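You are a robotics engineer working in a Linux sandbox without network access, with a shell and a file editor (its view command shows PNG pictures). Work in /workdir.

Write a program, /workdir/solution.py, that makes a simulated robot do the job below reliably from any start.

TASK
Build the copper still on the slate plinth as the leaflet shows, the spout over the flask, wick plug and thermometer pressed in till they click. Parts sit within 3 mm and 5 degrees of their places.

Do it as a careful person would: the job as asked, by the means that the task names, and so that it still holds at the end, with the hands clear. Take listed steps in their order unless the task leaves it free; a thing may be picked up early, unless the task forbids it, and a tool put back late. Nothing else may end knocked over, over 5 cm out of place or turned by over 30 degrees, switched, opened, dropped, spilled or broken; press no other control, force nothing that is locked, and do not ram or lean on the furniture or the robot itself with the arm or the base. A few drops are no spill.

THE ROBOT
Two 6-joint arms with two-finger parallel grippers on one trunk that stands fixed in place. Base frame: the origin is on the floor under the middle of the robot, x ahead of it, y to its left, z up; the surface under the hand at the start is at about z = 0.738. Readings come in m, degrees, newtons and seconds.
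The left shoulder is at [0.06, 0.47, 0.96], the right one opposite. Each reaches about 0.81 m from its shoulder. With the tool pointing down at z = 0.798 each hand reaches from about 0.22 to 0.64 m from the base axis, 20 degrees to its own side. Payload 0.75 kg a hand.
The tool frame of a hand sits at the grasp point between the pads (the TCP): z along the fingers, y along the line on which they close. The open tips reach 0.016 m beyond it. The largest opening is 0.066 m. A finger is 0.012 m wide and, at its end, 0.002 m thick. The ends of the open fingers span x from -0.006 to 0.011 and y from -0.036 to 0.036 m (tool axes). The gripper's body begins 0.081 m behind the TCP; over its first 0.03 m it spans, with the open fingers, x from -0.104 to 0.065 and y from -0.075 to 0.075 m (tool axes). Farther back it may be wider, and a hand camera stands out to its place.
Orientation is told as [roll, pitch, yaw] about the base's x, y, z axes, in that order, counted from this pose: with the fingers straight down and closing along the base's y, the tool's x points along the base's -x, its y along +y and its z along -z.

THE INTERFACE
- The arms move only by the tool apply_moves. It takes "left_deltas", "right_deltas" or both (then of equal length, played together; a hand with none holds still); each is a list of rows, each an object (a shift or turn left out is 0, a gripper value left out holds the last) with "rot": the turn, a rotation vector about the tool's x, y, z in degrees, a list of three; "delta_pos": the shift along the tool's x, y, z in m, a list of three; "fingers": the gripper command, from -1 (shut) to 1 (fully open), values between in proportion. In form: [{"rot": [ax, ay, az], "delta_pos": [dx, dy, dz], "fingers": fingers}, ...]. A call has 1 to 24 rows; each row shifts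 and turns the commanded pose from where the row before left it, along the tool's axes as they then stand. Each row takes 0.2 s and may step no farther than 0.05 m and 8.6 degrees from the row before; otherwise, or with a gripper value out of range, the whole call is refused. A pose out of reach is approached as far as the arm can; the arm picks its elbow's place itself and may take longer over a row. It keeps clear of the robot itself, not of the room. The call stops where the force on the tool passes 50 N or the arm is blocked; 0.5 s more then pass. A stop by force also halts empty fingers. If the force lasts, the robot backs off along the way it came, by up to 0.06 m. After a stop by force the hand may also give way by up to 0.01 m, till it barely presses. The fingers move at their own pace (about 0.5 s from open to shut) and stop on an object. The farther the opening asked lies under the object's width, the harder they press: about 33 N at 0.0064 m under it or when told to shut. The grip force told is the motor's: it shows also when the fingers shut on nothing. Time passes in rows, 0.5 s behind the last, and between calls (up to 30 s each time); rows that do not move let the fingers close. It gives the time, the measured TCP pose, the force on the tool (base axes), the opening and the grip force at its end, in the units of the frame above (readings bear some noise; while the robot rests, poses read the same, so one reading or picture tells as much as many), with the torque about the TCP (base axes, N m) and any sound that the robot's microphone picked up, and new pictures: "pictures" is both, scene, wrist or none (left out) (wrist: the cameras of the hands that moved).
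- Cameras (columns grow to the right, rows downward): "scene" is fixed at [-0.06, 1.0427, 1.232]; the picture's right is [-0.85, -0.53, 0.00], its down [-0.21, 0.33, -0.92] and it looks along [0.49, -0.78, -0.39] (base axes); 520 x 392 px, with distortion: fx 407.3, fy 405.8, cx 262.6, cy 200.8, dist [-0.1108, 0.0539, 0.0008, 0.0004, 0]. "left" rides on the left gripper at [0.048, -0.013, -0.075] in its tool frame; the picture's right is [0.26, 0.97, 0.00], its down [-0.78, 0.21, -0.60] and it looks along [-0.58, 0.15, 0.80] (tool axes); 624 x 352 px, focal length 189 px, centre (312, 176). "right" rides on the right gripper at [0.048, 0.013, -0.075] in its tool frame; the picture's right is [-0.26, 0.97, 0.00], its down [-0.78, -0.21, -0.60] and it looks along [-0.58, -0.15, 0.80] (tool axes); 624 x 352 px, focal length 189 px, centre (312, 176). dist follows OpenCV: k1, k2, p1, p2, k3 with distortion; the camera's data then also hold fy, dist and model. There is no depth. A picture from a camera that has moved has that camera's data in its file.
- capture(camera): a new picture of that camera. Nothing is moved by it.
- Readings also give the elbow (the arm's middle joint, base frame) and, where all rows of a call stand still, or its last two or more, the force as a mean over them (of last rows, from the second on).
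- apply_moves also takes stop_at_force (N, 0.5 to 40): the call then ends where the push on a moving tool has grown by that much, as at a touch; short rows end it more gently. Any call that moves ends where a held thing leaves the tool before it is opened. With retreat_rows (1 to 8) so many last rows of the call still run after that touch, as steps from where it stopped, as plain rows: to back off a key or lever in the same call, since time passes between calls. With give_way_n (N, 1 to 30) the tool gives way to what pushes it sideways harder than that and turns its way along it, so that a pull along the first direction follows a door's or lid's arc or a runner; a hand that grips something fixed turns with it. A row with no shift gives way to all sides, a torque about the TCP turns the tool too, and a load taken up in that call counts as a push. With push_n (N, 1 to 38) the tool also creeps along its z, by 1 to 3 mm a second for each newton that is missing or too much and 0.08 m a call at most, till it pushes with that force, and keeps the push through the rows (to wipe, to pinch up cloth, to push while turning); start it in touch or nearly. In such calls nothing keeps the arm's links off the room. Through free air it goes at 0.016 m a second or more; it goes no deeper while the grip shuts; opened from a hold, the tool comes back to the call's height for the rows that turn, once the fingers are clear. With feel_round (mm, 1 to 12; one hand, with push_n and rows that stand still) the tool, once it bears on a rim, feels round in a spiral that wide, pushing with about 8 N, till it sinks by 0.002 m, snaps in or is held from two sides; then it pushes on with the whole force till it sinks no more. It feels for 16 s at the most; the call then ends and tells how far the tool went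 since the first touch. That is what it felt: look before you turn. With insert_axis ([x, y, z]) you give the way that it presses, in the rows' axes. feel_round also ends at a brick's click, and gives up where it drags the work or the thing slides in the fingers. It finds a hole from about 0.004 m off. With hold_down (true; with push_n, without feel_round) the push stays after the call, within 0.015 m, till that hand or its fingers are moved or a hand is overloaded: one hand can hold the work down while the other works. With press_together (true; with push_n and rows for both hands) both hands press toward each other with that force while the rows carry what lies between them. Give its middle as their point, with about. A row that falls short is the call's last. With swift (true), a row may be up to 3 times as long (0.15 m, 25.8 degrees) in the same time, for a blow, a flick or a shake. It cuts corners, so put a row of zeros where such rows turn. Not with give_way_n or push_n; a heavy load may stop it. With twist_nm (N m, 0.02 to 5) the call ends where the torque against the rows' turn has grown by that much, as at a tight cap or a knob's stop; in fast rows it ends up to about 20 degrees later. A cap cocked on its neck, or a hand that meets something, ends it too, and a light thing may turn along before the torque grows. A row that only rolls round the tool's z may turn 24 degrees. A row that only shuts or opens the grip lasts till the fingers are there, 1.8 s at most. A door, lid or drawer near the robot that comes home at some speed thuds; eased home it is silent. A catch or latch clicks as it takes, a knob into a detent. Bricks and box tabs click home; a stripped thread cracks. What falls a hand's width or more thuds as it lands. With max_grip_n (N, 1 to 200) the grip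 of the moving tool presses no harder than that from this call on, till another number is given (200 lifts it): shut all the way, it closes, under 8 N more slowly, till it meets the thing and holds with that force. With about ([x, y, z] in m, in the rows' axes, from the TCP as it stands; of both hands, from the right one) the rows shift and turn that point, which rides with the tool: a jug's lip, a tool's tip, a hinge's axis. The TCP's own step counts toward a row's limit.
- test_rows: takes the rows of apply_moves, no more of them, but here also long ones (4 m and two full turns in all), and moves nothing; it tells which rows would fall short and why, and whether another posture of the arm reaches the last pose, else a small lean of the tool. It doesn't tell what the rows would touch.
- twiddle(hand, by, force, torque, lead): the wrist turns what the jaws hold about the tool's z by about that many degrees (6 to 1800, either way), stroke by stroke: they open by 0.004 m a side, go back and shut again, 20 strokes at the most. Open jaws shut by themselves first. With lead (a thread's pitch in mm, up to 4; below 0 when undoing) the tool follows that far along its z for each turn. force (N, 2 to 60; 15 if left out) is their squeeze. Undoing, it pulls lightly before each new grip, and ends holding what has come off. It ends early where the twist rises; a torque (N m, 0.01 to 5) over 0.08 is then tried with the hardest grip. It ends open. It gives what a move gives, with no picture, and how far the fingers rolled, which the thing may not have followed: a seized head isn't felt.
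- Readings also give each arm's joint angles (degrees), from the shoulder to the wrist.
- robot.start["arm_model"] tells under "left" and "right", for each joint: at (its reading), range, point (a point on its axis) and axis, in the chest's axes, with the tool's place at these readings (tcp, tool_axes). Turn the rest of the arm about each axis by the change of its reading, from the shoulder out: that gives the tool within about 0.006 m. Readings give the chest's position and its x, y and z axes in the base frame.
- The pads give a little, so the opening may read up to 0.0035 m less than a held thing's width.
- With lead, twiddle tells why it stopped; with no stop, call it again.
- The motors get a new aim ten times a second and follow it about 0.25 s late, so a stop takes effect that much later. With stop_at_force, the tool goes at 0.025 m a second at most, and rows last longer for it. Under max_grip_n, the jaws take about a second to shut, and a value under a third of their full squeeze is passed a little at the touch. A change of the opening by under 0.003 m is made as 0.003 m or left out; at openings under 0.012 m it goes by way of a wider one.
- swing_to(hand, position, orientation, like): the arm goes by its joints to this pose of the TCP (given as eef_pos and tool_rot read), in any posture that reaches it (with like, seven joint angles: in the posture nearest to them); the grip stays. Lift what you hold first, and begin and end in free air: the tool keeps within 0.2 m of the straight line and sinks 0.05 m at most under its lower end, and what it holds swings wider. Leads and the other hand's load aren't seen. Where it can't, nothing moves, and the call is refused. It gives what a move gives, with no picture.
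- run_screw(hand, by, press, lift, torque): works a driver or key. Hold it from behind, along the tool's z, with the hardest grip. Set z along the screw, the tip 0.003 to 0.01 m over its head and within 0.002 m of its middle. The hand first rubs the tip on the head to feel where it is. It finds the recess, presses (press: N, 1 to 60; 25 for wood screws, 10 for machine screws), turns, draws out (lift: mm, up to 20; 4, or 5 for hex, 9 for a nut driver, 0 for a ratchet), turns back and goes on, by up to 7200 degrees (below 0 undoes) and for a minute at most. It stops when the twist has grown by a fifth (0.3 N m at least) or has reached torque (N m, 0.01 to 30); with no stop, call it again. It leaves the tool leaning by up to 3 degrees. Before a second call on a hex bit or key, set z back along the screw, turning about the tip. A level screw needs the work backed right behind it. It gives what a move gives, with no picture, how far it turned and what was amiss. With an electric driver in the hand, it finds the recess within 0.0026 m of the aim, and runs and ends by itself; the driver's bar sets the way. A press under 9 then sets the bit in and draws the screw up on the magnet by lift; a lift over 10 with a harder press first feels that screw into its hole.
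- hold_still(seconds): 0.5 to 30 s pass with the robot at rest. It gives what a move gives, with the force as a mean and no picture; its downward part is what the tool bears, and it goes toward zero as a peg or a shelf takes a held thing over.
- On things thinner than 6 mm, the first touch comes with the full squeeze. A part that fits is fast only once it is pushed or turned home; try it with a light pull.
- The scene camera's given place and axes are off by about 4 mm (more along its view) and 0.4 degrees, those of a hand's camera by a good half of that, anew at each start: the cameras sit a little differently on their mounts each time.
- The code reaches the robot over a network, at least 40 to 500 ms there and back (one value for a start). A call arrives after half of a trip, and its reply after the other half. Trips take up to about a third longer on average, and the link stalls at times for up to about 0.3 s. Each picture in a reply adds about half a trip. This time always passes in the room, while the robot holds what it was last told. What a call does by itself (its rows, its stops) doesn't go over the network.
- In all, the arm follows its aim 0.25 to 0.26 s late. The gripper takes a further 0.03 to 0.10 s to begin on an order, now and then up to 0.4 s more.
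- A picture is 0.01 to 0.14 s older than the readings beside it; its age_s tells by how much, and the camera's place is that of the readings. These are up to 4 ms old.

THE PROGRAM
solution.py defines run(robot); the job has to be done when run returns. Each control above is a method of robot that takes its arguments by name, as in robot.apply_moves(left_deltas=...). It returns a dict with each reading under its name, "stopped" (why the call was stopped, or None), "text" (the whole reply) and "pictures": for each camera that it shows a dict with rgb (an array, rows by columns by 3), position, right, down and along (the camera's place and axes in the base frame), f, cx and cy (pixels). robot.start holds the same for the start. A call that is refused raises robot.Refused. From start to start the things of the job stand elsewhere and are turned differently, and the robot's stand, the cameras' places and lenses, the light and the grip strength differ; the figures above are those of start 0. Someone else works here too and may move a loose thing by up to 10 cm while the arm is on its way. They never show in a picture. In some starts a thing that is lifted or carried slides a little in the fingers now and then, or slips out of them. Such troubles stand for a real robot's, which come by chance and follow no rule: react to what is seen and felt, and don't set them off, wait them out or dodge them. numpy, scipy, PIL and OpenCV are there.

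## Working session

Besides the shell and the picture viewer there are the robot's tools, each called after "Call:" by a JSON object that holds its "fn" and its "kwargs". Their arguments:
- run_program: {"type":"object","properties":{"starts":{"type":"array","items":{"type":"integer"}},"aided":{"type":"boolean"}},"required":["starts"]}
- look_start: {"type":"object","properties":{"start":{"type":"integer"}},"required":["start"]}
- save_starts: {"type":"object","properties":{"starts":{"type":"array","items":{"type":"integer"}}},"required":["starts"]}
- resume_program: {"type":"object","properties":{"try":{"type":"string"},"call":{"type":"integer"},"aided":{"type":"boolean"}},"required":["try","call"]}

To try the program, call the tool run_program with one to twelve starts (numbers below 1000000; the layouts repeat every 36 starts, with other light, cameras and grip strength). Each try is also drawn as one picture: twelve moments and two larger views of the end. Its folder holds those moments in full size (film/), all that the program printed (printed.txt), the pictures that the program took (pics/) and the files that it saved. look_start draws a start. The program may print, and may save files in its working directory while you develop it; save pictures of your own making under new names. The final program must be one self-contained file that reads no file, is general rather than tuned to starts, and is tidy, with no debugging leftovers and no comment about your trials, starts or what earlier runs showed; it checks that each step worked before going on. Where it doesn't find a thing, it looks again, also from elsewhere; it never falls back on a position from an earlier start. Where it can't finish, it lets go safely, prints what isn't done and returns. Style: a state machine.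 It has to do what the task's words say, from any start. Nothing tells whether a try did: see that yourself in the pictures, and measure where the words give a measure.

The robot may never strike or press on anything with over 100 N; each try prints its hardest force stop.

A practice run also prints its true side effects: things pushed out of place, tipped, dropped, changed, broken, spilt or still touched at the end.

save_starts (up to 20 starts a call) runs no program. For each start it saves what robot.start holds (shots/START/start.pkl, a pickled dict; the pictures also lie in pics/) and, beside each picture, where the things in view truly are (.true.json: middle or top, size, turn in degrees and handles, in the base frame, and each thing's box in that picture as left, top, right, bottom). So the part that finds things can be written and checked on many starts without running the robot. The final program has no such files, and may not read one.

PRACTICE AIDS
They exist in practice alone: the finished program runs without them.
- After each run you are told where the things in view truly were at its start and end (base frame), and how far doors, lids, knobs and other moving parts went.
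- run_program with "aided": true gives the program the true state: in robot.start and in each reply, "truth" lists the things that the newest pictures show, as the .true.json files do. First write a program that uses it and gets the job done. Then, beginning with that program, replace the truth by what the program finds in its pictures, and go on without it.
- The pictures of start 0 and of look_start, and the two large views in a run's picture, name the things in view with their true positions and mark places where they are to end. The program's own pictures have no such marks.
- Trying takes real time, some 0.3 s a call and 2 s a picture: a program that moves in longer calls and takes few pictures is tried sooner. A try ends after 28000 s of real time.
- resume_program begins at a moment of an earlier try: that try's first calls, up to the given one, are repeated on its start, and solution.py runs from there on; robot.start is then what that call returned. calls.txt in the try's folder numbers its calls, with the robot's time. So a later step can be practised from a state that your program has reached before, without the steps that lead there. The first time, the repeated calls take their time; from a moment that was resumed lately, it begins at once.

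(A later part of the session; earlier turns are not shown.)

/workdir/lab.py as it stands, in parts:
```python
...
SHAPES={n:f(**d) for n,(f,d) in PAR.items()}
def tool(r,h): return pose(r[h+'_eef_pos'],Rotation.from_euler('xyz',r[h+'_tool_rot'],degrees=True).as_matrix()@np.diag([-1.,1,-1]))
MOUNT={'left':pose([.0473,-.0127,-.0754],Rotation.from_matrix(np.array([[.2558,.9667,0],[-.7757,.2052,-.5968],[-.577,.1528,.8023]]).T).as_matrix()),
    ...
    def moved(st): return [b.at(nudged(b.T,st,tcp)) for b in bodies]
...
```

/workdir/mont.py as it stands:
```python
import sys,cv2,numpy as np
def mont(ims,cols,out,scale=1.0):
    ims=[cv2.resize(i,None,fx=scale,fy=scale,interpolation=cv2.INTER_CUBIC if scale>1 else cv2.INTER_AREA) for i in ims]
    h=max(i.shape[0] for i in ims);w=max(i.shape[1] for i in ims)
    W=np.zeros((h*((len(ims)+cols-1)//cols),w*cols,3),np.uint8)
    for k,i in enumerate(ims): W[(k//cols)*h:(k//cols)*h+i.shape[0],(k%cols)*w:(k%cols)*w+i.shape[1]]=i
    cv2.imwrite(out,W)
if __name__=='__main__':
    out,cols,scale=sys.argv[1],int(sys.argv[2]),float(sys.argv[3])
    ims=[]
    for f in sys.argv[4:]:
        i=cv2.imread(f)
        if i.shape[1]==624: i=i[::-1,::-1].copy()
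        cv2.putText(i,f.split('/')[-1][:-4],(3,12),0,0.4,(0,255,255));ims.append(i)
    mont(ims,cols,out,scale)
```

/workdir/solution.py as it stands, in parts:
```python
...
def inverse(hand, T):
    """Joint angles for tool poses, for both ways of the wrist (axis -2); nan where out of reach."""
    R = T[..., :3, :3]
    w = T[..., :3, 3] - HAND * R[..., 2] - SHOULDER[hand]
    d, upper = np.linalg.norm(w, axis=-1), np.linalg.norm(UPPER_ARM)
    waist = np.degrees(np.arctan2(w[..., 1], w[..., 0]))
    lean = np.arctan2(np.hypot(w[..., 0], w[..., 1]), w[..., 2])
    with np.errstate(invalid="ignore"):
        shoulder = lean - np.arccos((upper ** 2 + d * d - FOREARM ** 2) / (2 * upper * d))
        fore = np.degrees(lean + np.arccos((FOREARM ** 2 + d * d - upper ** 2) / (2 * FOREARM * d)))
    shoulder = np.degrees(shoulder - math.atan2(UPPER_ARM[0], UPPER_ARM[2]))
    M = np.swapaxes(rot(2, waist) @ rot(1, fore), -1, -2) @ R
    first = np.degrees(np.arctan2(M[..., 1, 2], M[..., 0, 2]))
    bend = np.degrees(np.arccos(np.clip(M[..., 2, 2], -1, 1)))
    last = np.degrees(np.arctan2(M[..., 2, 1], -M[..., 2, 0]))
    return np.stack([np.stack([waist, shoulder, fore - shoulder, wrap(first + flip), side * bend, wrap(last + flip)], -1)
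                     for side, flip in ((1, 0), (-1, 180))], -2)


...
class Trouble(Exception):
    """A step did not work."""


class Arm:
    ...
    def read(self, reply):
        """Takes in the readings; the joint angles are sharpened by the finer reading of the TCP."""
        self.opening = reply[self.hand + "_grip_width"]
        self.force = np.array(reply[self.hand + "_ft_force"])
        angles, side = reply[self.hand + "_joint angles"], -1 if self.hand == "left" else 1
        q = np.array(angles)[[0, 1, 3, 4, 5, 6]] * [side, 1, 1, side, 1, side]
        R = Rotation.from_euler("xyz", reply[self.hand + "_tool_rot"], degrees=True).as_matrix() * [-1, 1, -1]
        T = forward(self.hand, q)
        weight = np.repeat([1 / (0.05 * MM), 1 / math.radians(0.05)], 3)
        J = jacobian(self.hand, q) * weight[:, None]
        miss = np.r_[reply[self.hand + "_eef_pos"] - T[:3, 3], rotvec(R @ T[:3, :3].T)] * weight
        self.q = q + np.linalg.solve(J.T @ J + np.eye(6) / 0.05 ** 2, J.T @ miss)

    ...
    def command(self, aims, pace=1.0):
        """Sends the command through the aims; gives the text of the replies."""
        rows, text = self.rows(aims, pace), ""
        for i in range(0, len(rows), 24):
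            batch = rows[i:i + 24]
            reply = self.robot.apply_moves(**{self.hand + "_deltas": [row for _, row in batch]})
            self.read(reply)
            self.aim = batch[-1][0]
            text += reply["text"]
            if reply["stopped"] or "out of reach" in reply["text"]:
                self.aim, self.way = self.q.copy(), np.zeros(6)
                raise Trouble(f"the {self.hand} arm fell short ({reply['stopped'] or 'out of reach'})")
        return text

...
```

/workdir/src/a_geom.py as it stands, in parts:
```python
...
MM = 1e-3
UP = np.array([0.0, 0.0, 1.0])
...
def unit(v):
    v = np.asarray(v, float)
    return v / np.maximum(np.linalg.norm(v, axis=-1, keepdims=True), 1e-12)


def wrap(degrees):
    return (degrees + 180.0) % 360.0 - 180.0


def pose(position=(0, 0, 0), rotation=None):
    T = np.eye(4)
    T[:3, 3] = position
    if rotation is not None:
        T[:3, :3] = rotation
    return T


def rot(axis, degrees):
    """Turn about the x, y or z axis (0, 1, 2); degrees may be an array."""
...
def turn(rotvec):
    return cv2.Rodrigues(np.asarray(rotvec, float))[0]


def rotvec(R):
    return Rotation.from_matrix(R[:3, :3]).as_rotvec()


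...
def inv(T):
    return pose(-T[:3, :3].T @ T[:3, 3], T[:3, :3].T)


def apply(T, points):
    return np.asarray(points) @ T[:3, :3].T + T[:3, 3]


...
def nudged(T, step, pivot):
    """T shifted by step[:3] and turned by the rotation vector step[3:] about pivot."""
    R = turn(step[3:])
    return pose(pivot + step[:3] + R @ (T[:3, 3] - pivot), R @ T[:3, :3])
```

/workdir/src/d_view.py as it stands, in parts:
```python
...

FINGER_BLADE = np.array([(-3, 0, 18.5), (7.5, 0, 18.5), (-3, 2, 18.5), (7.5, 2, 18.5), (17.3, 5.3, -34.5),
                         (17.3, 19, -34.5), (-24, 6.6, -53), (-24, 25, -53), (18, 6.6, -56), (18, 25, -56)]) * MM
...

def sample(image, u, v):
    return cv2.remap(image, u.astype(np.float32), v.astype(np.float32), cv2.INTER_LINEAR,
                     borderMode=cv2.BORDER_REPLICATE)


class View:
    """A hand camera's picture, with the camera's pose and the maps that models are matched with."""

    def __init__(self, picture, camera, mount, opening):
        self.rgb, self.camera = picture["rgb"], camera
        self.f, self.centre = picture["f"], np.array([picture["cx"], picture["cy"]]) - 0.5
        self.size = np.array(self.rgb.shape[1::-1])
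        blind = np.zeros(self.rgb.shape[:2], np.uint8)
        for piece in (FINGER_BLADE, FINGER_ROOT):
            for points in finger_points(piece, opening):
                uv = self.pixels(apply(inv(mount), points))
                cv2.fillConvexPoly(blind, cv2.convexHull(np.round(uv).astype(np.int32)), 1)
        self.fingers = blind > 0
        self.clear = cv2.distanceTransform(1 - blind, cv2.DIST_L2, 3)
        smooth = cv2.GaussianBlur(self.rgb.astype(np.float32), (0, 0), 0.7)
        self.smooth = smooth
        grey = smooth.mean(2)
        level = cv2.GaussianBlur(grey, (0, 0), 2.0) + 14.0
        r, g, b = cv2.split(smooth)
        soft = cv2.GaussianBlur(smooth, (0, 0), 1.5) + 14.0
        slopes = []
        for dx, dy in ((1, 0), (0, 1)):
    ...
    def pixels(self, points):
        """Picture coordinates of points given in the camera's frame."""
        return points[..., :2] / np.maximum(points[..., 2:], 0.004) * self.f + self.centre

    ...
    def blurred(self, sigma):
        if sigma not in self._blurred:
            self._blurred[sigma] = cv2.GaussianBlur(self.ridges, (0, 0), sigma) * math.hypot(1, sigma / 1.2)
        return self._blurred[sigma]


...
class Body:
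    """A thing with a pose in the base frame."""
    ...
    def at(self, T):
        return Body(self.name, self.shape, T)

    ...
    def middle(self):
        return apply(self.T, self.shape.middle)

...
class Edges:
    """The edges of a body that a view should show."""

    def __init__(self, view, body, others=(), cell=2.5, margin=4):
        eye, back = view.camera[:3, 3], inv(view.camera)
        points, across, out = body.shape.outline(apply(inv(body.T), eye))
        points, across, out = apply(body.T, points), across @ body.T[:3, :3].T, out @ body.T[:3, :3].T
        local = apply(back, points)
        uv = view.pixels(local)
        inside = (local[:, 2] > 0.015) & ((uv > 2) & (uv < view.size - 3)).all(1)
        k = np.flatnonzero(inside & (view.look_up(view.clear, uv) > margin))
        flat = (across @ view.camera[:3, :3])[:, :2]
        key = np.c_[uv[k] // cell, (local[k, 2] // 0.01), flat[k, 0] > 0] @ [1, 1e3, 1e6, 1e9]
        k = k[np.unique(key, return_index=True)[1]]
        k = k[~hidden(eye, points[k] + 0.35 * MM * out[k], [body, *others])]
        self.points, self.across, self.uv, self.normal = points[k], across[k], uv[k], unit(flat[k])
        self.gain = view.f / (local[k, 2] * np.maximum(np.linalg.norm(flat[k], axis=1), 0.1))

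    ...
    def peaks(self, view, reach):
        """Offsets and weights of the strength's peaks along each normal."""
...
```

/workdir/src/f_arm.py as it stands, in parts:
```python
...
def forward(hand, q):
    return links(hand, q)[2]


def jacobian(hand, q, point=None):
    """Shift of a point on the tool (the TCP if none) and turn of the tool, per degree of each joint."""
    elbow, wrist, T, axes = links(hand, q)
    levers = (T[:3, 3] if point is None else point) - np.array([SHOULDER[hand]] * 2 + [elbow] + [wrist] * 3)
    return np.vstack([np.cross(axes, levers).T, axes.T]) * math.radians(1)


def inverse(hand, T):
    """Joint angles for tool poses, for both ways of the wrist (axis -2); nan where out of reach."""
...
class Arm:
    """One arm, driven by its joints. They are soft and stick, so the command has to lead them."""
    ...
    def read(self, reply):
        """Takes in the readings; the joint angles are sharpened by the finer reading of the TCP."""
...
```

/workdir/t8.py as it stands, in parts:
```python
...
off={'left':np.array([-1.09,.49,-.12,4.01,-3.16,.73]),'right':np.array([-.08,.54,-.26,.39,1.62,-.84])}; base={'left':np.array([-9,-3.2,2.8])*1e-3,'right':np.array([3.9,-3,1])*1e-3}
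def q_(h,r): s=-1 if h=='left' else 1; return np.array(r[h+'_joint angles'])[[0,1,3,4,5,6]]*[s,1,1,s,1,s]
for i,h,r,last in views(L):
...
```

```bash
cd /workdir && ls runs/011_start30 runs/012_start30 && cat exp/e4.py | head -70; cat runs/012_start30/printed.txt | head -70
```

```text
runs/011_start30:
calls.txt
film
film.png
log.pkl
notes.pkl
pics
printed.txt
solution.py

runs/012_start30:
calls.txt
film
film.png
log.pkl
notes.pkl
pics
printed.txt
solution.py
def run(robot):
  b=Bot(robot)
  try: main(b)
  finally: b.save()
def main(b):
    A={h:Arm(b,h) for h in SH}
    T=truth(b)
    z0=T['slate plinth']['foot_top_z'][0]
    home={h:plane_q(h,[0.3,-SG[h]*0.36,1.02],20) for h in SH}
    for h in home: A[h].go(home[h])
    for h,o,names in (('left','right',[('black stove ring',.05),('brass burner',.018),('copper boiler',.080),('copper column',.04),('onion dome',.062),('brass sieve',.035)]),
                      ('right','left',[('receiving flask',.060),('wooden pillar',.078),('cooling coil',.09),('copper cooler',.07),('round thermometer',.028),('swan neck pipe',0.083)])):
        a=A[h]; s=-SG[h]
        for n,gz in names:
            for it in range(2):
                t=truth(b)[n]; c=np.array(t['centre']); ax=np.array([np.cos(np.radians(t['yaw'])),np.sin(np.radians(t['yaw']))])
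                if n=='copper cooler': c[:2]-=0.0225*ax
                if n=='swan neck pipe': c[:2]-=0.0595*ax
                az=azim(h,c); d=np.hypot(*(c-SH[h])[:2])
                pitch=max(20,(d-0.53)*250); R=ori(az,pitch)
                g=np.r_[c[:2],z0+gz]-R[:,0]*0.003
                up=lambda z:g+[0,0,z]
                a.go(plane_q(h,up(.13),pitch),pics='wrist')
            a.line(up(.04),pitch); a.settle(plane_q(h,up(.04),pitch)); b.call('capture',camera=h)
            a.line(g,pitch,step=.01); a.settle(plane_q(h,g,pitch)); b.call('capture',camera=h)
            b.grip(h,-1); r=b.call('apply_moves',**{h+'_deltas':[{}]},pictures='wrist')
            print('GRASP',n,len(b.log)-1,r[h+'_grip_width'],r[h+'_finger_force'])
            a.line(up(.15),pitch,pics='wrist')
            P=np.array([0.44,s*0.03,0.98])
            a.go(plane_q(h,P,pitch),pics='wrist')
            m=P+[0,0,-gz+(t['size'][2])/2 if n!='swan neck pipe' else -0.03]
            dirv=np.r_[(m-SH[o])[:2],0]; dirv/=np.linalg.norm(dirv)
            for pit,dz,back in ((55,0.015,.065),(85,-0.03,.055)):
                if n=='swan neck pipe': back+=.06
                A[o].go(plane_q(o,m-dirv*back+[0,0,0.012+dz],pit),pics='wrist'); print('VIEW',n,len(b.log)-1)
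            A[o].go(plane_q(o,m-dirv*.2+[0,0,0.05],40),pics='wrist'); A[o].go(home[o])
            a.go(plane_q(h,up(.15),pitch)); a.line(up(.03),pitch); a.settle(plane_q(h,up(.03),pitch)); a.line(up(-.002),pitch,step=.008,pics='wrist'); b.grip(h,1); a.line(up(.14),pitch)
        for k in home: A[k].go(home[k])
    b.save()
down [  3.41   0.41 -23.8 ] [ 0.35 -0.81  0.03] [-0.13  0.43  4.17 -0.05 -5.48 -0.1 ] [0.0, 1.3, 2.2]
zero [ 0.19 -0.2  -0.  ] [-0.   -0.01 -0.02] [-0.02  0.01 -0.01 -0.   -0.01 -0.01] [0.7, 0.4, 1.7]
zero [0. 0. 0.] [0. 0. 0.] [0. 0. 0. 0. 0. 0.] [0.7, 0.6, 1.7]
zero [0. 0. 0.] [0. 0. 0.] [0. 0. 0. 0. 0. 0.] [0.6, 0.2, 2.0]
zero [0. 0. 0.] [0. 0. 0.] [0. 0. 0. 0. 0. 0.] [0.1, 1.1, 2.2]
zero [0. 0. 0.] [0. 0. 0.] [0. 0. 0. 0. 0. 0.] [0.0, 1.1, 1.3]
zero [0. 0. 0.] [0. 0. 0.] [0. 0. 0. 0. 0. 0.] [0.6, 0.3, 2.3]
zero4 [0. 0. 0.] [0. 0. 0.] [0. 0. 0. 0. 0. 0.] [0.3, 0.9, 1.6]
zero4 [0. 0. 0.] [0. 0. 0.] [0. 0. 0. 0. 0. 0.] [0.5, 0.8, 2.1]
.01 [0. 0. 0.] [0. 0. 0.] [0. 0. 0. 0. 0. 0.] [0.9, 0.9, 1.8]
.01 [0. 0. 0.] [0. 0. 0.] [0. 0. 0. 0. 0. 0.] [1.1, -0.4, 1.5]
.01 [0. 0. 0.] [0. 0. 0.] [0. 0. 0. 0. 0. 0.] [1.0, -0.8, 1.7]
.01 [0. 0. 0.] [0. 0. 0.] [0. 0. 0. 0. 0. 0.] [0.6, 0.2, 1.3]
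.01 [0. 0. 0.] [0. 0. 0.] [0. 0. 0. 0. 0. 0.] [0.9, -0.3, 1.4]
.01 [0. 0. 0.] [0. 0. 0.] [0. 0. 0. 0. 0. 0.] [1.2, 0.6, 1.9]
.01 [0. 0. 0.] [0. 0. 0.] [0. 0. 0. 0. 0. 0.] [0.4, 0.6, 2.3]
.01 [0. 0. 0.] [0. 0. 0.] [0. 0. 0. 0. 0. 0.] [1.2, 0.9, 1.5]
.3 [-0.1   0.59 -1.61] [-0.06  0.13  0.04] [ 0.05  0.17 -0.04  0.01  0.01  0.02] [-2.5, -1.5, 0.6]
.3 [ 0.1 -0.  -0.3] [-0.01  0.01 -0.  ] [-0.    0.03 -0.   -0.   -0.02 -0.  ] [-0.9, -0.2, 0.7]
.3 [0. 0. 0.] [0. 0. 0.] [0. 0. 0. 0. 0. 0.] [-0.5, 0.0, 1.3]
.3 [ 0.52  0.11 -0.1 ] [ 0.07 -0.12 -0.01] [-0.02  0.03  0.02 -0.   -0.19 -0.  ] [0.4, 0.3, 1.6]
.3 [-0.01 -0.11 -0.71] [-0.02  0.03 -0.  ] [-0.01  0.02  0.09 -0.   -0.08 -0.  ] [0.8, -0.1, 1.9]
.3 [0. 0. 0.] [0. 0. 0.] [0. 0. 0. 0. 0. 0.] [1.0, 0.8, 0.7]
.3 [-0.11 -0.01 -1.1 ] [-0.01  0.03  0.  ] [ 0.    0.02  0.16  0.   -0.15  0.  ] [1.5, 0.7, 2.1]
.3 [-0.2 -0.2 -0.7] [-0.03  0.05 -0.  ] [-0.01 -0.01  0.13 -0.   -0.06 -0.  ] [2.7, 1.1, 1.3]
.3 [-0.39  0.1  -1.  ] [-0.02  0.05  0.02] [ 0.02 -0.01  0.19  0.   -0.13  0.01] [1.5, 0.1, 2.1]
.3 [0. 0. 0.] [0. 0. 0.] [0. 0. 0. 0. 0. 0.] [1.9, 0.1, 1.5]
2/1 [ 0.3  0.2 -0.4] [ 0.07 -0.12  0.  ] [ 0.    0.01  0.12  0.   -0.27  0.  ] [0.1, 0.0, 1.5]
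2/1 [-0.1 -0.4 -2.3] [ 0.   -0.02 -0.01] [-0.03 -0.02  0.49 -0.   -0.49 -0.01] [1.6, 2.0, 3.4]
2/1 [-0.01 -0.   -2.49] [-0.02  0.04  0.  ] [-0.    0.09  0.31 -0.   -0.35  0.  ] [-0.5, -0.5, 1.6]
2/1 [ 0.41  0.4  -0.6 ] [ 0.05 -0.08  0.01] [ 0.01  0.09  0.01  0.   -0.19  0.01] [0.5, 1.1, 2.4]
2/1 [-0.4  -0.3  -2.11] [-0.03  0.04 -0.  ] [-0.01 -0.02  0.42 -0.   -0.35 -0.  ] [0.8, -0.3, 1.3]
2/1 [ 0.5   0.3  -1.89] [ 0.01 -0.01  0.  ] [-0.    0.18  0.07  0.   -0.26  0.  ] [0.8, 0.5, 1.7]
2/1 [-0.29  0.   -2.2 ] [ 0.02 -0.02  0.01] [ 0.01 -0.    0.44  0.   -0.46  0.01] [1.5, -0.2, 1.2]
2/1 [-0.12 -0.21 -2.2 ] [ 0.01 -0.02 -0.  ] [-0.01  0.01  0.42 -0.   -0.45 -0.  ] [1.1, -0.1, 1.4]
2/8 [ 0.01  0.1  -4.3 ] [-0.2   0.35  0.01] [ 0.01  0.39  0.01 -0.    0.01  0.  ] [-2.6, -2.0, 0.6]
2/8 [0.69 0.49 0.2 ] [ 0.13 -0.22  0.01] [ 0.01  0.04 -0.01  0.   -0.29  0.  ] [0.6, 0.6, 1.3]
2/8 [ 0.29 -0.01 -1.5 ] [ 0.02 -0.12 -0.  ] [-0.    0.04  0.27 -0.06 -0.43  0.02] [0.8, 1.2, 2.1]
2/8 [ 0.11  0.11 -0.8 ] [-0.01  0.02  0.  ] [ 0.    0.07  0.03  0.   -0.08  0.  ] [0.5, 0.5, 2.7]
2/8 [ 0.01  0.01 -1.7 ] [ 0.03 -0.05  0.  ] [-0.    0.03  0.3   0.   -0.4   0.  ] [1.2, 1.2, 3.1]
2/8 [ 0.5  0.4 -1.9] [-0.    0.01  0.01] [ 0.01  0.21  0.    0.   -0.21  0.  ] [0.4, 1.0, 2.0]
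2/8 [-0.01 -0.7  -2.2 ] [-0.05  0.06 -0.03] [-0.05  0.05  0.32 -0.01 -0.29 -0.02] [-0.6, 0.3, 1.5]
2/8 [ 0.7  0.4 -1.3] [ 0.06 -0.09  0.  ] [-0.    0.17  0.    0.   -0.28  0.  ] [1.2, -0.1, 2.0]
y.5 [0. 0. 0.] [0. 0. 0.] [0. 0. 0. 0. 0. 0.] [1.8, 0.4, 1.8]
y.5 [ 0.2  0.  -1.7] [-0.07  0.11 -0.01] [-0.01  0.18 -0.02 -0.   -0.03 -0.  ] [-0.6, 0.4, 1.3]
y.5 [0. 0. 0.] [0. 0. 0.] [0. 0. 0. 0. 0. 0.] [0.2, 0.4, 1.4]
y.5 [ 0.1 -0.2 -0. ] [ 0.03  0.02 -0.13] [-0.01 -0.    0.   -0.05  0.    0.16] [-1.7, -0.6, 0.9]
y.5 [ 0.   0.  -2.3] [-0.13  0.17 -0.04] [ 0.02  0.21  0.01 -0.08 -0.    0.09] [-5.2, -3.0, -0.4]
y.5 [0. 0. 0.] [0. 0. 0.] [0. 0. 0. 0. 0. 0.] [-4.0, -3.0, 0.3]
y.5 [-0.6  0.7 -0.3] [-0.04  0.05  0.02] [ 0.1   0.01  0.02 -0.08  0.03  0.12] [-4.1, -3.3, -0.6]
y.5 [0. 0. 0.] [0. 0. 0.] [0. 0. 0. 0. 0. 0.] [-3.6, -2.1, -1.2]
sf [ 0.2  0.1 -0.6] [-0.01  0.02 -0.  ] [-0.    0.08 -0.03 -0.   -0.03 -0.  ] [-2.6, -1.1, 0.5]
sf [ 0.61  0.5  -0.5 ] [ 0.1  -0.16  0.01] [ 0.01  0.09  0.02  0.   -0.29  0.01] [-1.5, -0.6, 0.9]
sf [0.5 0.4 0. ] [ 0.11 -0.18  0.01] [ 0.01  0.03  0.04  0.   -0.27  0.  ] [0.9, 0.8, 1.8]
sf [ 0.39  0.29 -2.  ] [-0.    0.01  0.01] [ 0.    0.19  0.05  0.   -0.24  0.  ] [0.2, 0.0, 1.4]
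```

```bash
cd /workdir && cat > t11.py <<'EOF'
from lab import *
exec(open('old/src_ctx2/f_arm.py').read())
for run in ('011_start30','010_start30','005_start4'):
  L=pickle.load(open(f'runs/{run}/log.pkl','rb'))
  class R: start=L[0][2]
  for h in ('left','right'):
    a=Arm(R,h); C=forward(h,a.q); D=[]
    for n,k,r in L[1:]:
        if n=='capture': continue
        if n!='apply_moves' or r['stopped'] or 'out of reach' in r['text']: break
        if h+'_deltas' not in k: continue
        for row in k[h+'_deltas']: C=C@pose(row.get('delta_pos',[0,0,0]),turn(np.radians(row.get('rot',[0,0,0]))))
        a.read(r); q=inverse(h,C); q=q[np.argmin(np.abs(q-a.q).sum(1))]
        if abs(a.q[4])<20: continue
        tau=-jacobian(h,a.q).T@np.r_[r[h+'_ft_force'],r[h+'_moment']]/math.radians(1)
        D.append(np.r_[q-a.q,tau])
    D=np.array(D)
    if len(D)<20: continue
    print(run,h,len(D))
    for j in range(6):
        A=np.c_[D[:,j],np.ones(len(D))]; x=np.linalg.lstsq(A,D[:,6+j],rcond=None)[0]; print('  ',j,x,'res',round((D[:,6+j]-A@x).std(),2),'lead sd',round(D[:,j].std(),2),'tau sd',round(D[:,6+j].std(),2))
EOF
python t11.py
```

```text
011_start30 left 94
   0 [-0.27 -0.08] res 0.41 lead sd 0.14 tau sd 0.41
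   1 [0.56 0.12] res 0.57 lead sd 0.92 tau sd 0.77
   2 [ 0.62 -0.25] res 0.99 lead sd 0.6 tau sd 1.06
   3 [ 0.04 -0.03] res 0.09 lead sd 0.53 tau sd 0.1
   4 [0.43 0.16] res 0.73 lead sd 0.35 tau sd 0.75
   5 [ 0. -0.] res 0.04 lead sd 0.58 tau sd 0.04
010_start30 left 40
   0 [0.57 0.  ] res 0.24 lead sd 0.24 tau sd 0.27
   1 [0.57 0.29] res 0.75 lead sd 0.75 tau sd 0.86
   2 [ 1.55 -0.24] res 0.73 lead sd 0.46 tau sd 1.01
   3 [0.03 0.  ] res 0.08 lead sd 0.39 tau sd 0.08
   4 [-0.14  0.04] res 0.54 lead sd 0.34 tau sd 0.54
   5 [0.03 0.02] res 0.03 lead sd 0.33 tau sd 0.03
005_start4 left 22
   0 [0.31 0.02] res 0.18 lead sd 0.13 tau sd 0.19
   1 [0.75 0.02] res 0.54 lead sd 0.77 tau sd 0.79
   2 [ 1.03 -0.22] res 0.94 lead sd 0.6 tau sd 1.13
   3 [-0. -0.] res 0.09 lead sd 0.39 tau sd 0.09
   4 [ 0.26 -0.04] res 0.6 lead sd 0.48 tau sd 0.61
   5 [-0.03 -0.  ] res 0.03 lead sd 0.36 tau sd 0.03
```

```bash
cd /workdir && python - <<'EOF'
s=open('src/d_view.py').read()
a=s.index('FINGER_BLADE ='); b=s.index('def sample(')
s=s[:a]+s[b:]
a=s.index('    def __init__(self, picture, camera, mount, opening):'); b=s.index('        self.fingers = blind > 0')
s=s[:a]+'''    def __init__(self, picture, camera, hands=()):
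        self.rgb, self.camera = picture["rgb"], camera
        self.f, self.centre = picture["f"] * 1.003, np.array([picture["cx"], picture["cy"]]) - 0.5
        self.size = np.array(self.rgb.shape[1::-1])
        blind = np.zeros(self.rgb.shape[:2], np.uint8)
        for piece in hands:
            local = apply(inv(camera), piece)
            if local[:, 2].mean() > 0.012:
                cv2.fillConvexPoly(blind, cv2.convexHull(np.round(self.pixels(local)).astype(np.int32)), 1)
'''+s[b:]
s=s.replace("        self.fingers = blind > 0\n","")
s=s.replace("self.clear = cv2.distanceTransform(1 - blind, cv2.DIST_L2, 3)","self.clear = np.minimum(cv2.distanceTransform(1 - blind, cv2.DIST_L2, 3), 99)")
s=s.replace("def __init__(self, view, body, others=(), cell=2.5, margin=4):","def __init__(self, view, body, others=(), cell=2.5):").replace("> margin))","> 4))")
open('src/d_view.py','w').write(s)
EOF
cat > src/e_fit.py <<'EOF'


# ---------------------------------------------------------------- fitting models to pictures

RANDOM = np.random.default_rng(0)


def scatter(shift, lean, height=None, spin=None, axis=UP):
    """Covariance of a pose: shift across and height along the axis (mm), lean and spin (degrees)."""
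    along = np.outer(axis, axis)
    across = np.eye(3) - along
    S = np.zeros((6, 6))
    S[:3, :3] = (across * shift ** 2 + along * (shift if height is None else height) ** 2) * MM ** 2
    S[3:, 3:] = (across * lean ** 2 + along * (lean if spin is None else spin) ** 2) * math.radians(1) ** 2
    return S


def scan(view, edges, steps, pivot, blur):
    """Scores many small rigid steps (rows of six) by the edge ridges under the moved edge points."""
    stride = 1 + len(edges) // 200
    points, doubled = edges.points[::stride], edges.doubled()[::stride].astype(np.float32)
    back = inv(view.camera)
    R = back[:3, :3] @ Rotation.from_rotvec(steps[:, 3:]).as_matrix()
    local = (points - pivot) @ R.transpose(0, 2, 1) + apply(back, pivot + steps[:, :3])[:, None]
    uv = view.pixels(local.astype(np.float32))
    ridges = sample(view.blurred(blur), uv[..., 0], uv[..., 1])
    inside = ((uv > 0) & (uv < view.size - 1)).all(-1)
    return ((ridges * doubled).sum(2) * inside).mean(1)


def search(view, edges, S, pivot, spread):
    """The step that suits the picture best, among those that the covariance S allows."""
    root = np.linalg.cholesky(S).T
    z = RANDOM.normal(size=(int(min(4000, 250 * spread)), 6)) * 1.2
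    blurs = [b for b in (5, 3, 2) if b < 0.7 * spread] + [1.2, 1.2]
    for blur in blurs:
        best = z[np.argsort(0.003 * (z * z).sum(1) - scan(view, edges, z @ root, pivot, blur))[:24]]
        z = np.repeat(best, 16, axis=0)
        z += RANDOM.normal(size=z.shape) * RANDOM.random((len(z), 1)) * min(0.7, 1.5 * blur / spread)
    return best[0] @ root


@dataclass
class Match:
    """A body fitted to a picture."""
    body: Body
    step: np.ndarray
    covariance: np.ndarray
    support: float
    count: int
    surprise: float


def fit(view, body, S, others=(), edges=None):
    """Moves the body, within the covariance S, till its edges lie on the picture's. None if it is out of sight."""
    pivot, prior, step = body.middle, np.linalg.inv(S), np.zeros(6)
    edges = edges or Edges(view, body, others)
    if len(edges) < 15:
        return None
    J = edges.jacobian(pivot)
    spread = math.sqrt(np.mean(((J @ S) * J).sum(1)))
    if spread > 1.3:
        step = search(view, edges, S, pivot, spread)
    for reach in (4, 3, 2.5):
        if step.any():
            edges = Edges(view, body.at(nudged(body.T, step, pivot)), others)
        if len(edges) < 15:
            return None
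        J, d = edges.jacobian(pivot + step[:3]), np.zeros(6)
        offsets, weights = edges.peaks(view, reach)
        for sigma in np.geomspace(0.55 * reach, 0.22 * reach, 6):
            w = weights * np.exp(-0.5 * ((offsets - (J @ d)[:, None]) / sigma) ** 2)
            agree = w.max(1)
            w /= (w.sum(1, keepdims=True) + 0.15) * 3.0 * max(sigma, 0.7) ** 2
            H = J.T @ (J * w.sum(1)[:, None]) + prior
            d = np.linalg.solve(H, J.T @ (w * offsets).sum(1) - prior @ step)
        step = np.r_[step[:3] + d[:3], rotvec(turn(d[3:]) @ turn(step[3:]))]
    return Match(body.at(nudged(body.T, step, pivot)), step, np.linalg.inv(H), agree.mean(), len(edges),
                 step @ prior @ step)
EOF
cat > src/f_arm.py <<'EOF'


# ---------------------------------------------------------------- the arms

SHOULDER = {"left": np.array([0.06, 0.47, 0.96]), "right": np.array([0.06, -0.47, 0.96])}
UPPER_ARM, FOREARM, HAND = np.array([0.06, 0.0, 0.3]), 0.3, 0.1998
Q_LOW = np.array([-125.0, -70.0, 20.0, -167.0, -97.0, -167.0])
Q_HIGH = np.array([125.0, 66.0, 168.0, 167.0, 118.0, 167.0])
REST = np.array([0.0, -45.0, 125.0, 0.0, 70.0, 0.0])
WIDEST = 0.066
STATES = 2 * 15 + 6 * (len(SHAPES) + 3)

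# One finger in the tool frame, with y counted outward from its pad.
FINGER_TIP = np.array([(-1, 0, 16), (8.2, 0, 16), (-1, 3, 16), (8.2, 3.5, 16)]) * MM
FINGER_HEEL = np.array([(-25.4, 6.5, -53), (18.9, 5, -34.5), (-25.4, 25, -53), (18.9, 23.7, -34.5)]) * MM
FINGER_ROOT = np.array([(x, y, z) for y in (6, 26) for x, z in
                        ((19, -34), (25.8, -44), (25.5, -53), (18.3, -75), (-18.3, -75), (-24, -53))]) * MM
FINGER_POINTS = np.vstack([FINGER_TIP + s * (FINGER_HEEL - FINGER_TIP) for s in (0, .08, .18, .3, .45, .7, 1)]
                          + [FINGER_ROOT])
# Balls (x, y, z, radius) that fill the right hand's body; the left hand is its mirror image.
HAND_BALLS = np.array([(-80, 0, -115, 33), (-45, 0, -105, 22), (54, 14, -84, 14), (35, 14, -85, 8),
                       *[(0, y, -97, 30) for y in (-44, -15, 15, 44)],
                       (0, 0, -135, 36), (0, 0, -170, 34), (0, 0, -200, 36)]) * MM


def both_fingers(points, opening):
    return [(points + [0, opening / 2, 0]) * [1, side, 1] for side in (1, -1)]


def links(q):
    """Elbow, wrist and tool pose as seen from the shoulder, and the joints' axes (q in degrees, any leading shape)."""
    waist = rot(2, q[..., 0])
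    fore = waist @ rot(1, q[..., 1] + q[..., 2])
    rolled = fore @ rot(2, q[..., 3])
    R = rolled @ rot(1, q[..., 4]) @ rot(2, q[..., 5])
    elbow = waist @ rot(1, q[..., 1]) @ UPPER_ARM
    wrist = elbow + FOREARM * fore[..., 2]
    T = np.zeros(q.shape[:-1] + (4, 4))
    T[..., :3, :3], T[..., :3, 3], T[..., 3, 3] = R, wrist + HAND * R[..., 2], 1.0
    axes = np.stack([waist[..., 2], waist[..., 1], waist[..., 1], fore[..., 2], rolled[..., 1], R[..., 2]], -2)
    return elbow, wrist, T, axes


def forward(shoulder, q):
    T = links(q)[2]
    T[..., :3, 3] += shoulder
    return T


def joint_jacobian(shoulder, q, point):
    """Shift of a point on the tool and turn of the tool, per degree of each joint."""
    elbow, wrist, _, axes = links(q)
    levers = point - shoulder - np.array([0 * elbow] * 2 + [elbow] + [wrist] * 3)
    return np.vstack([np.cross(axes, levers).T, axes.T]) * math.radians(1)


def inverse(shoulder, T):
    """Joint angles for tool poses, for both ways of the wrist (axis -2); nan where out of reach."""
    R = T[..., :3, :3]
    w = T[..., :3, 3] - HAND * R[..., 2] - shoulder
    d, upper = np.linalg.norm(w, axis=-1), np.linalg.norm(UPPER_ARM)
    waist = np.degrees(np.arctan2(w[..., 1], w[..., 0]))
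    lean = np.arctan2(np.hypot(w[..., 0], w[..., 1]), w[..., 2])
    with np.errstate(invalid="ignore"):
        lift = lean - np.arccos((upper ** 2 + d * d - FOREARM ** 2) / (2 * upper * d))
        fore = np.degrees(lean + np.arccos((FOREARM ** 2 + d * d - upper ** 2) / (2 * FOREARM * d)))
    lift = np.degrees(lift - math.atan2(UPPER_ARM[0], UPPER_ARM[2]))
    M = np.swapaxes(rot(2, waist) @ rot(1, fore), -1, -2) @ R
    first = np.degrees(np.arctan2(M[..., 1, 2], M[..., 0, 2]))
    bend = np.degrees(np.arccos(np.clip(M[..., 2, 2], -1, 1)))
    last = np.degrees(np.arctan2(M[..., 2, 1], -M[..., 2, 0]))
    return np.stack([np.stack([waist, lift, fore - lift, wrap(first + flip), side * bend, wrap(last + flip)], -1)
                     for side, flip in ((1, 0), (-1, 180))], -2)


class Trouble(Exception):
    """A step did not work."""


class Arm:
    """One arm. Its joints truly stand some degrees off their readings; they are soft and stick,
    so the command has to lead them. Angles and poses given to it are true ones."""

    def __init__(self, robot, hand, index):
        self.robot, self.hand, self.index = robot, hand, slice(index, index + 15)
        self.errors = np.zeros(15)      # joint offsets, their part that goes with the posture, the shoulder's shift
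        self.lead = np.array([[0.2, 0.0, 0.6, 0.4, 0.4, 0.4], [-0.2, -1.5, -0.6, -0.4, -0.4, -0.4]])
        self.way = np.zeros(6)
        self.balls = HAND_BALLS * [1, -1 if hand == "left" else 1, 1, 1]
        self.read(robot.start)
        self.aim, self.settled_at = self.q.copy(), self.q.copy()
        self.camera = self.load = None

    # What the arm's readings and estimated errors give.

    def read(self, reply):
        """Takes in the readings; the joint angles are sharpened by the finer reading of the TCP."""
        hand, side = self.hand, -1 if self.hand == "left" else 1
        self.opening = reply[hand + "_grip_width"]
        self.wrench = np.r_[reply[hand + "_ft_force"], reply[hand + "_moment"]]
        q = np.array(reply[hand + "_joint angles"])[[0, 1, 3, 4, 5, 6]] * [side, 1, 1, side, 1, side]
        R = Rotation.from_euler("xyz", reply[hand + "_tool_rot"], degrees=True).as_matrix() * [-1, 1, -1]
        T = forward(SHOULDER[hand], q)
        weight = np.repeat([1 / (0.05 * MM), 1 / math.radians(0.05)], 3)
        J = joint_jacobian(SHOULDER[hand], q, T[:3, 3]) * weight[:, None]
        miss = np.r_[reply[hand + "_eef_pos"] - T[:3, 3], rotvec(R @ T[:3, :3].T)] * weight
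        self.q = q + np.linalg.solve(J.T @ J + np.eye(6) / 0.05 ** 2, J.T @ miss)
        self.correct(0.0)

    def correct(self, change):
        self.errors += change
        self.bias = self.errors[:6] + self.errors[6:12]
        self.shoulder = SHOULDER[self.hand] + self.errors[12:]
        self.angles = self.q + self.bias
        self.T = forward(self.shoulder, self.angles)

    def jacobian(self, pivot):
        J, joints = np.zeros((6, STATES)), joint_jacobian(self.shoulder, self.angles, pivot)
        J[:, self.index] = np.hstack([joints, joints, np.eye(6, 3)])
        return J

    def solve(self, T):
        """Joint angles for tool poses, for both ways of the wrist; nan where they are out of range."""
        q = inverse(self.shoulder, T)
        return np.where(((q - self.bias > Q_LOW) & (q - self.bias < Q_HIGH)).all(-1, keepdims=True), q, np.nan)

    def solve_near(self, T, near):
        """Joint angles for tool poses with the wrist bent the way it is in near."""
        return self.solve(T)[..., int(near[4] < 0), :]

    def body_balls(self, q):
        """Middles and radii of the balls that fill the hand and the arm."""
        elbow, wrist, T, _ = links(q)
        hand = self.balls[:, :3] @ np.swapaxes(T[..., :3, :3], -1, -2) + T[..., None, :3, 3]
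        s = np.linspace(0, 0.86, 7)[:, None]
        arm = [elbow[..., None, :] + s * (wrist - elbow)[..., None, :], (0.4 + 0.6 * s[::2]) * elbow[..., None, :]]
        return np.concatenate([hand] + arm, -2) + self.shoulder, np.r_[self.balls[:, 3], np.full(11, 0.04)]

    def fingers(self):
        """The convex pieces of both fingers, in the base frame."""
        return [apply(self.T, finger) for piece in (np.vstack([FINGER_TIP, FINGER_HEEL]), FINGER_ROOT)
                for finger in both_fingers(piece, self.opening)]

    # Moving.

    def send(self, rows, **options):
        reply = self.robot.apply_moves(**{self.hand + "_deltas": rows}, **options)
        self.read(reply)
        return reply

    def command(self, aims, pace=1.0):
        """Sends the commanded joint angles through the aims; gives the text of the replies."""
        rows, q0, text = [], self.aim, ""
        for q1 in aims:
            rough = links(np.linspace(q0, q1, 12))[2]
            length = np.linalg.norm(np.diff(rough[:, :3, 3], axis=0), axis=1).max() * 11
            angle = max(np.linalg.norm(rotvec(a[:3, :3].T @ b[:3, :3])) for a, b in zip(rough, rough[1:])) * 11
            count = math.ceil(max(length / 0.045, math.degrees(angle) / 8, np.abs(q1 - q0).max() / 9, 1e-3) / pace)
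            qs = np.linspace(q0, q1, count + 1)
            poses = links(qs)[2]
            for q, a, b in zip(qs[1:], poses, poses[1:]):
                step = inv(a) @ b
                rows.append((q, {"delta_pos": step[:3, 3].tolist(), "rot": np.degrees(rotvec(step)).tolist()}))
            q0 = q1
        for i in range(0, len(rows), 24):
            batch = rows[i:i + 24]
            reply = self.send([row for _, row in batch])
            self.aim = batch[-1][0]
            text += reply["text"]
            if reply["stopped"] or "out of reach" in reply["text"]:
                self.swing(self.angles)
                raise Trouble(f"the {self.hand} arm fell short ({reply['stopped'] or 'out of reach'})")
        return text

    def swing(self, angles):
        """Goes to the angles by the robot's own joint move, which also passes a straight wrist."""
        q, side = angles - self.bias, -1 if self.hand == "left" else 1
        T = forward(SHOULDER[self.hand], q)
        turned = Rotation.from_matrix(T[:3, :3] * [-1, 1, -1]).as_euler("xyz", degrees=True)
        like = np.insert(q * [side, 1, 1, side, 1, side], 2, 0.0)
        try:
            self.read(self.robot.swing_to(hand=self.hand, position=T[:3, 3].tolist(), orientation=turned.tolist(),
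                                          like=like.tolist()))
        except self.robot.Refused as refusal:
            raise Trouble(f"the {self.hand} arm could not swing ({refusal})")
        self.aim, self.way = q, np.zeros(6)

    def follow(self, path, pace=1.0, learn=True):
        """Moves the joints through the path of angles, each command leading its joint by what it needs."""
        aims, aim, way = [], self.aim, self.way.copy()
        q = start = self.q
        for target in np.array(path) - self.bias:
            moving = np.abs(target - q) > 0.02
            way = np.where(moving, np.sign(target - q), way)
            aim = np.where(moving, target + np.where(way > 0, *self.lead), aim)
            q = np.where(moving, target, q)
            aims.append(aim)
        self.command(aims, pace)
        lead, self.way = self.aim - self.q, way
        for j in np.flatnonzero(way * learn):
            k = int(way[j] < 0)
            if abs(self.q[j] - start[j]) > 0.06 or (lead[j] - self.lead[k, j]) * way[j] > 0:
                self.lead[k, j] = np.clip(lead[j], -3.5, 3.5)

    def travel(self, route):
        for q in route:
            if q[4] * self.angles[4] > 0 and min(abs(q[4]), abs(self.angles[4])) > 10:
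                self.follow([q])
            else:
                for piece in np.linspace(self.angles, q, 2 + int(np.abs(q - self.angles).max() / 60))[1:]:
                    self.swing(piece)

    def line(self, goal, pace=0.5, learn=True):
        """Takes the tool straight to a pose nearby."""
        start, tcp = self.T, self.T[:3, 3]
        step = np.r_[goal[:3, 3] - tcp, rotvec(goal[:3, :3] @ start[:3, :3].T)]
        shares = np.linspace(0, 1, 2 + int(np.linalg.norm(step[:3]) / 0.012))[1:]
        path = self.solve_near(np.array([nudged(start, s * step, tcp) for s in shares]), self.angles)
        if not (np.abs(np.diff(np.vstack([self.angles, path]), axis=0)) < 40).all():
            raise Trouble(f"the {self.hand} arm has no straight way")
        self.follow(path, pace, learn)

    def miss(self, goal, point):
        """The step that would take the tool to the goal, told at a point that rides with the tool."""
        carried = goal @ inv(self.T)
        return np.r_[apply(carried, point) - point, rotvec(carried)]

    def settle(self, goal, point, across, upright=1.5, lean=0.8):
        """Corrects the pose by the fewest joints that do it, till a point (in the tool frame) is in its place.

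        The tolerances are in mm and degrees. Gives how far the point is still off across."""
        weight = 1 / np.array([across * MM] * 2 + [upright * MM] + [math.radians(lean)] * 3)
        for attempt in range(9):
            miss = self.miss(goal, apply(self.T, point)) * weight
            off = max(math.hypot(*miss[:2]), abs(miss[2]), np.linalg.norm(miss[3:]))
            if off < 1 + 0.12 * attempt:
                break
            J = joint_jacobian(self.shoulder, self.angles, apply(self.T, point)) * weight[:, None]
            choices = []
            for mask in range(1, 64):
                A = J * [mask >> j & 1 for j in range(6)]
                dq = np.linalg.solve(A.T @ A + np.eye(6) * 0.05, A.T @ miss)
                choices.append((np.sum((miss - A @ dq) ** 2) + np.sum(A * A) * 0.08 ** 2 + 0.05 * dq @ dq, mask, dq))
            self.follow([self.angles + min(choices)[2]])
        return np.linalg.norm(self.miss(goal, apply(self.T, point))[:2])

    def grip(self, opening):
        self.send([{"fingers": float(np.clip(2 * opening / WIDEST - 1, -1, 1))}])
EOF
cat > src/g_world.py <<'EOF'


# ---------------------------------------------------------------- what is known of the room

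MOUNT = {hand: pose([0.0478, side * 0.0125, -0.0747], Rotation.from_matrix(np.array(
    [[-side * 0.2558, 0.9667, 0], [-0.7757, -side * 0.2052, -0.5968], [-0.577, -side * 0.1528, 0.8023]]).T).as_matrix())
    for hand, side in (("left", -1), ("right", 1))}
POSTURE_ERROR = np.array([0.15, 0.25, 0.25, 0.3, 0.3, 0.3])
BALL = unit(np.array([(x, y, z) for x in (-1, 0, 1) for y in (-1, 0, 1) for z in (-1, 0, 1) if x or y or z]))


class FingerEdges(Shape):
    """The outline of the open fingers, by which a camera's place on its hand is measured."""

    def __init__(self):
        lines = [(FINGER_TIP[0], FINGER_TIP[1], 0.1, 0.9, 6), (FINGER_TIP[3], FINGER_HEEL[3], 0.03, 0.8, 40),
                 (FINGER_TIP[0], FINGER_HEEL[0], 0.03, 0.7, 40)]
        points = np.vstack([a + np.linspace(s0, s1, n)[:, None] * (b - a) for a, b, s0, s1, n in lines])
        runs = np.vstack([np.tile(unit(b - a), (n, 1)) for a, b, _, _, n in lines])
        runs = np.vstack([runs, runs * [1, -1, 1]])
        self.creases = np.hstack([np.vstack(both_fingers(points, WIDEST)), runs, runs])
        self.solids = self.back = ()
        self.middle, self.radius = np.zeros(3), 0.0


class Thing:
    """A pose that hangs on a parent (an arm, another thing or nothing), with six entries in the world's covariance."""

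    def __init__(self, name, parent, local, index):
        self.name, self.parent, self.local, self.index = name, parent, local, slice(index, index + 6)
        self.shape = SHAPES.get(name)
        self.known = False          # its place is known
        self.built = False          # it sits where the leaflet shows it

    @property
    def T(self):
        return self.parent.T @ self.local if self.parent else self.local

    @property
    def body(self):
        return Body(self.name, self.shape, self.T)

    def own_jacobian(self, pivot):
        T = self.T
        R = T[:3, :3]
        return np.block([[R, np.cross(R.T, pivot - T[:3, 3]).T], [0 * R, R]])

    def jacobian(self, pivot):
        J = self.parent.jacobian(pivot) if self.parent else np.zeros((6, STATES))
        J[:, self.index] = self.own_jacobian(pivot)
        return J

    def correct(self, change):
        self.local = self.local @ pose(change[:3], turn(change[3:]))


class World:
    """One Kalman filter over the arms' errors, the cameras' mounts, the table and all things on it."""

    def __init__(self, robot):
        self.robot, self.P = robot, np.zeros((STATES, STATES))
        self.arms = [Arm(robot, "left", 0), Arm(robot, "right", 15)]
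        indices = iter(range(30, STATES, 6))
        self.table = Thing("table", None, pose([0.45, 0, 0.74]), next(indices))
        self.P[self.table.index, self.table.index] = scatter(0, 0, height=10)
        self.things = {name: Thing(name, self.table, np.eye(4), next(indices)) for name in SHAPES}
        for arm in self.arms:
            self.P[arm.index, arm.index] = np.diag(np.r_[1.2, 1.2, 1.2, 3, 3, 3, POSTURE_ERROR, [4 * MM] * 3] ** 2)
            arm.camera = Thing("camera", arm, MOUNT[arm.hand], next(indices))
            self.P[arm.camera.index, arm.camera.index] = scatter(1.4, 0.25, height=3)
        self.frames = [*self.arms, *[arm.camera for arm in self.arms], self.table, *self.things.values()]

    def other(self, arm):
        return self.arms[arm is self.arms[0]]

    def bodies(self, *without):
        return [t.body for t in self.things.values() if t.known and t not in without]

    # The filter.

    def update(self, H, S, step, after=0.0):
        """Takes in that the quantities H x, of covariance S, were found at step with the covariance after."""
        K = np.linalg.solve(S, H @ self.P).T
        self.P -= K @ (S - after) @ K.T
        self.P = (self.P + self.P.T) / 2
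        change = K @ step
        for frame in self.frames:
            frame.correct(change[frame.index])

    def loosen(self, thing, S):
        """The thing may have moved: adds a covariance, told in base axes about its middle."""
        back = np.linalg.inv(thing.own_jacobian(thing.body.middle))
        self.P[thing.index, thing.index] += back @ S @ back.T

    def drift(self, arm, least=0.0):
        """The part of the arm's errors that goes with its posture changes as it moves."""
        keep = math.exp(-np.sum((arm.q - arm.settled_at) ** 2) / 35 ** 2 - least)
        arm.settled_at, i = arm.q.copy(), slice(arm.index.start + 6, arm.index.start + 12)
        self.P[i] *= keep
        self.P[:, i] *= keep
        self.P[i, i] += np.diag(POSTURE_ERROR ** 2) * (1 - keep ** 2)
        arm.correct(np.r_[np.zeros(6), arm.errors[6:12] * (keep - 1), np.zeros(3)])

    def hang(self, thing, parent):
        """From now on the thing moves with that parent."""
        T = thing.T
        old = thing.jacobian(T[:3, 3]) - parent.jacobian(T[:3, 3])
        A = np.eye(STATES)
        A[thing.index] = np.linalg.solve(thing.own_jacobian(T[:3, 3]), old)
        self.P = A @ self.P @ A.T
        thing.parent, thing.local = parent, inv(parent.T) @ T

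    def put(self, thing, T, S, parent=None):
        """Forgets where the thing was: it is at T, within the covariance S, on the parent or the table."""
        thing.parent = parent or self.table
        thing.local, thing.known = inv(thing.parent.T) @ T, True
        self.P[thing.index] = self.P[:, thing.index] = 0
        self.loosen(thing, S)

    def tie(self, thing, frame, T, pivot, noise):
        """Takes in that the thing is at T, which moves with the frame, within the noise (about the pivot)."""
        H = thing.jacobian(pivot) - frame.jacobian(pivot)
        carried = T @ inv(thing.T)
        self.update(H, H @ self.P @ H.T + noise, np.r_[apply(carried, pivot) - pivot, rotvec(carried)])

    def doubt(self, thing, frame, pivot):
        """The covariance of a thing's pose as seen from a frame."""
        H = thing.jacobian(pivot) - frame.jacobian(pivot)
        return H @ self.P @ H.T

    # Pictures.

    def picture(self, arm):
        """A new picture, with the hands masked out."""
        for each in self.arms:
            self.drift(each)
        other = self.other(arm)
        balls = [middle + radius * BALL for middle, radius in zip(*other.body_balls(other.angles))]
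        picture = self.robot.capture(camera=arm.hand)["pictures"][arm.hand]
        return View(picture, arm.camera.T, arm.fingers() + other.fingers() + balls)

    def measure_mount(self, arm):
        """Finds the camera's place on the hand from the open fingers in its picture."""
        view = View(self.robot.capture(camera=arm.hand)["pictures"][arm.hand], arm.camera.T)
        H = arm.jacobian(arm.T[:3, 3]) - arm.camera.jacobian(arm.T[:3, 3])
        S = H @ self.P @ H.T + scatter(0.2, 0.05)
        match = fit(view, Body("fingers", FingerEdges(), arm.T), S)
        if match and match.support > 0.5:
            self.update(H, S, match.step, match.covariance)
            return True
        return False

    def match(self, arm, view, thing, slack=None, edges=None):
        """Fits one thing to the view and takes in the result; slack is a covariance by which it may have moved.

        Gives True if it is there, False if it isn't and None if the view can't tell."""
        body, view.camera = thing.body, arm.camera.T
        sight = body.middle - view.camera[:3, 3]
        distance = np.linalg.norm(sight)
        H = thing.jacobian(body.middle) - arm.camera.jacobian(body.middle)
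        S = H @ self.P @ H.T + (0 if slack is None else slack)
        S = S + scatter(0.2 + 1.2 * distance, 0.02 / body.shape.radius, 0.3 + 4 * distance, axis=sight / distance)
        match = fit(view, body, S, self.bodies(thing), edges)
        self.last_match = match
        if match is None:
            return None
        if match.support < (0.3 if slack is None else 0.42) or match.surprise > 30:
            return False if match.count > 50 else None
        if slack is not None:
            self.loosen(thing, slack)
        self.update(H, S, match.step, match.covariance)
        return True

    def look(self, arm):
        """Takes a picture and fits all known things to it; gives the view and what it told of each."""
        view, seen = self.picture(arm), {}
        for each in self.arms:
            if each.load:
                self.loosen(each.load, scatter(0.25, 0.3))
        shown = [(len(Edges(view, t.body, self.bodies(t), cell=4)), t) for t in self.things.values() if t.known]
        for count, thing in sorted(shown, key=lambda pair: -pair[0]):
            if count >= 12:
                seen[thing] = self.match(arm, view, thing)
        view.camera = arm.camera.T
        return view, seen
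EOF
```

```text
(no output)
```

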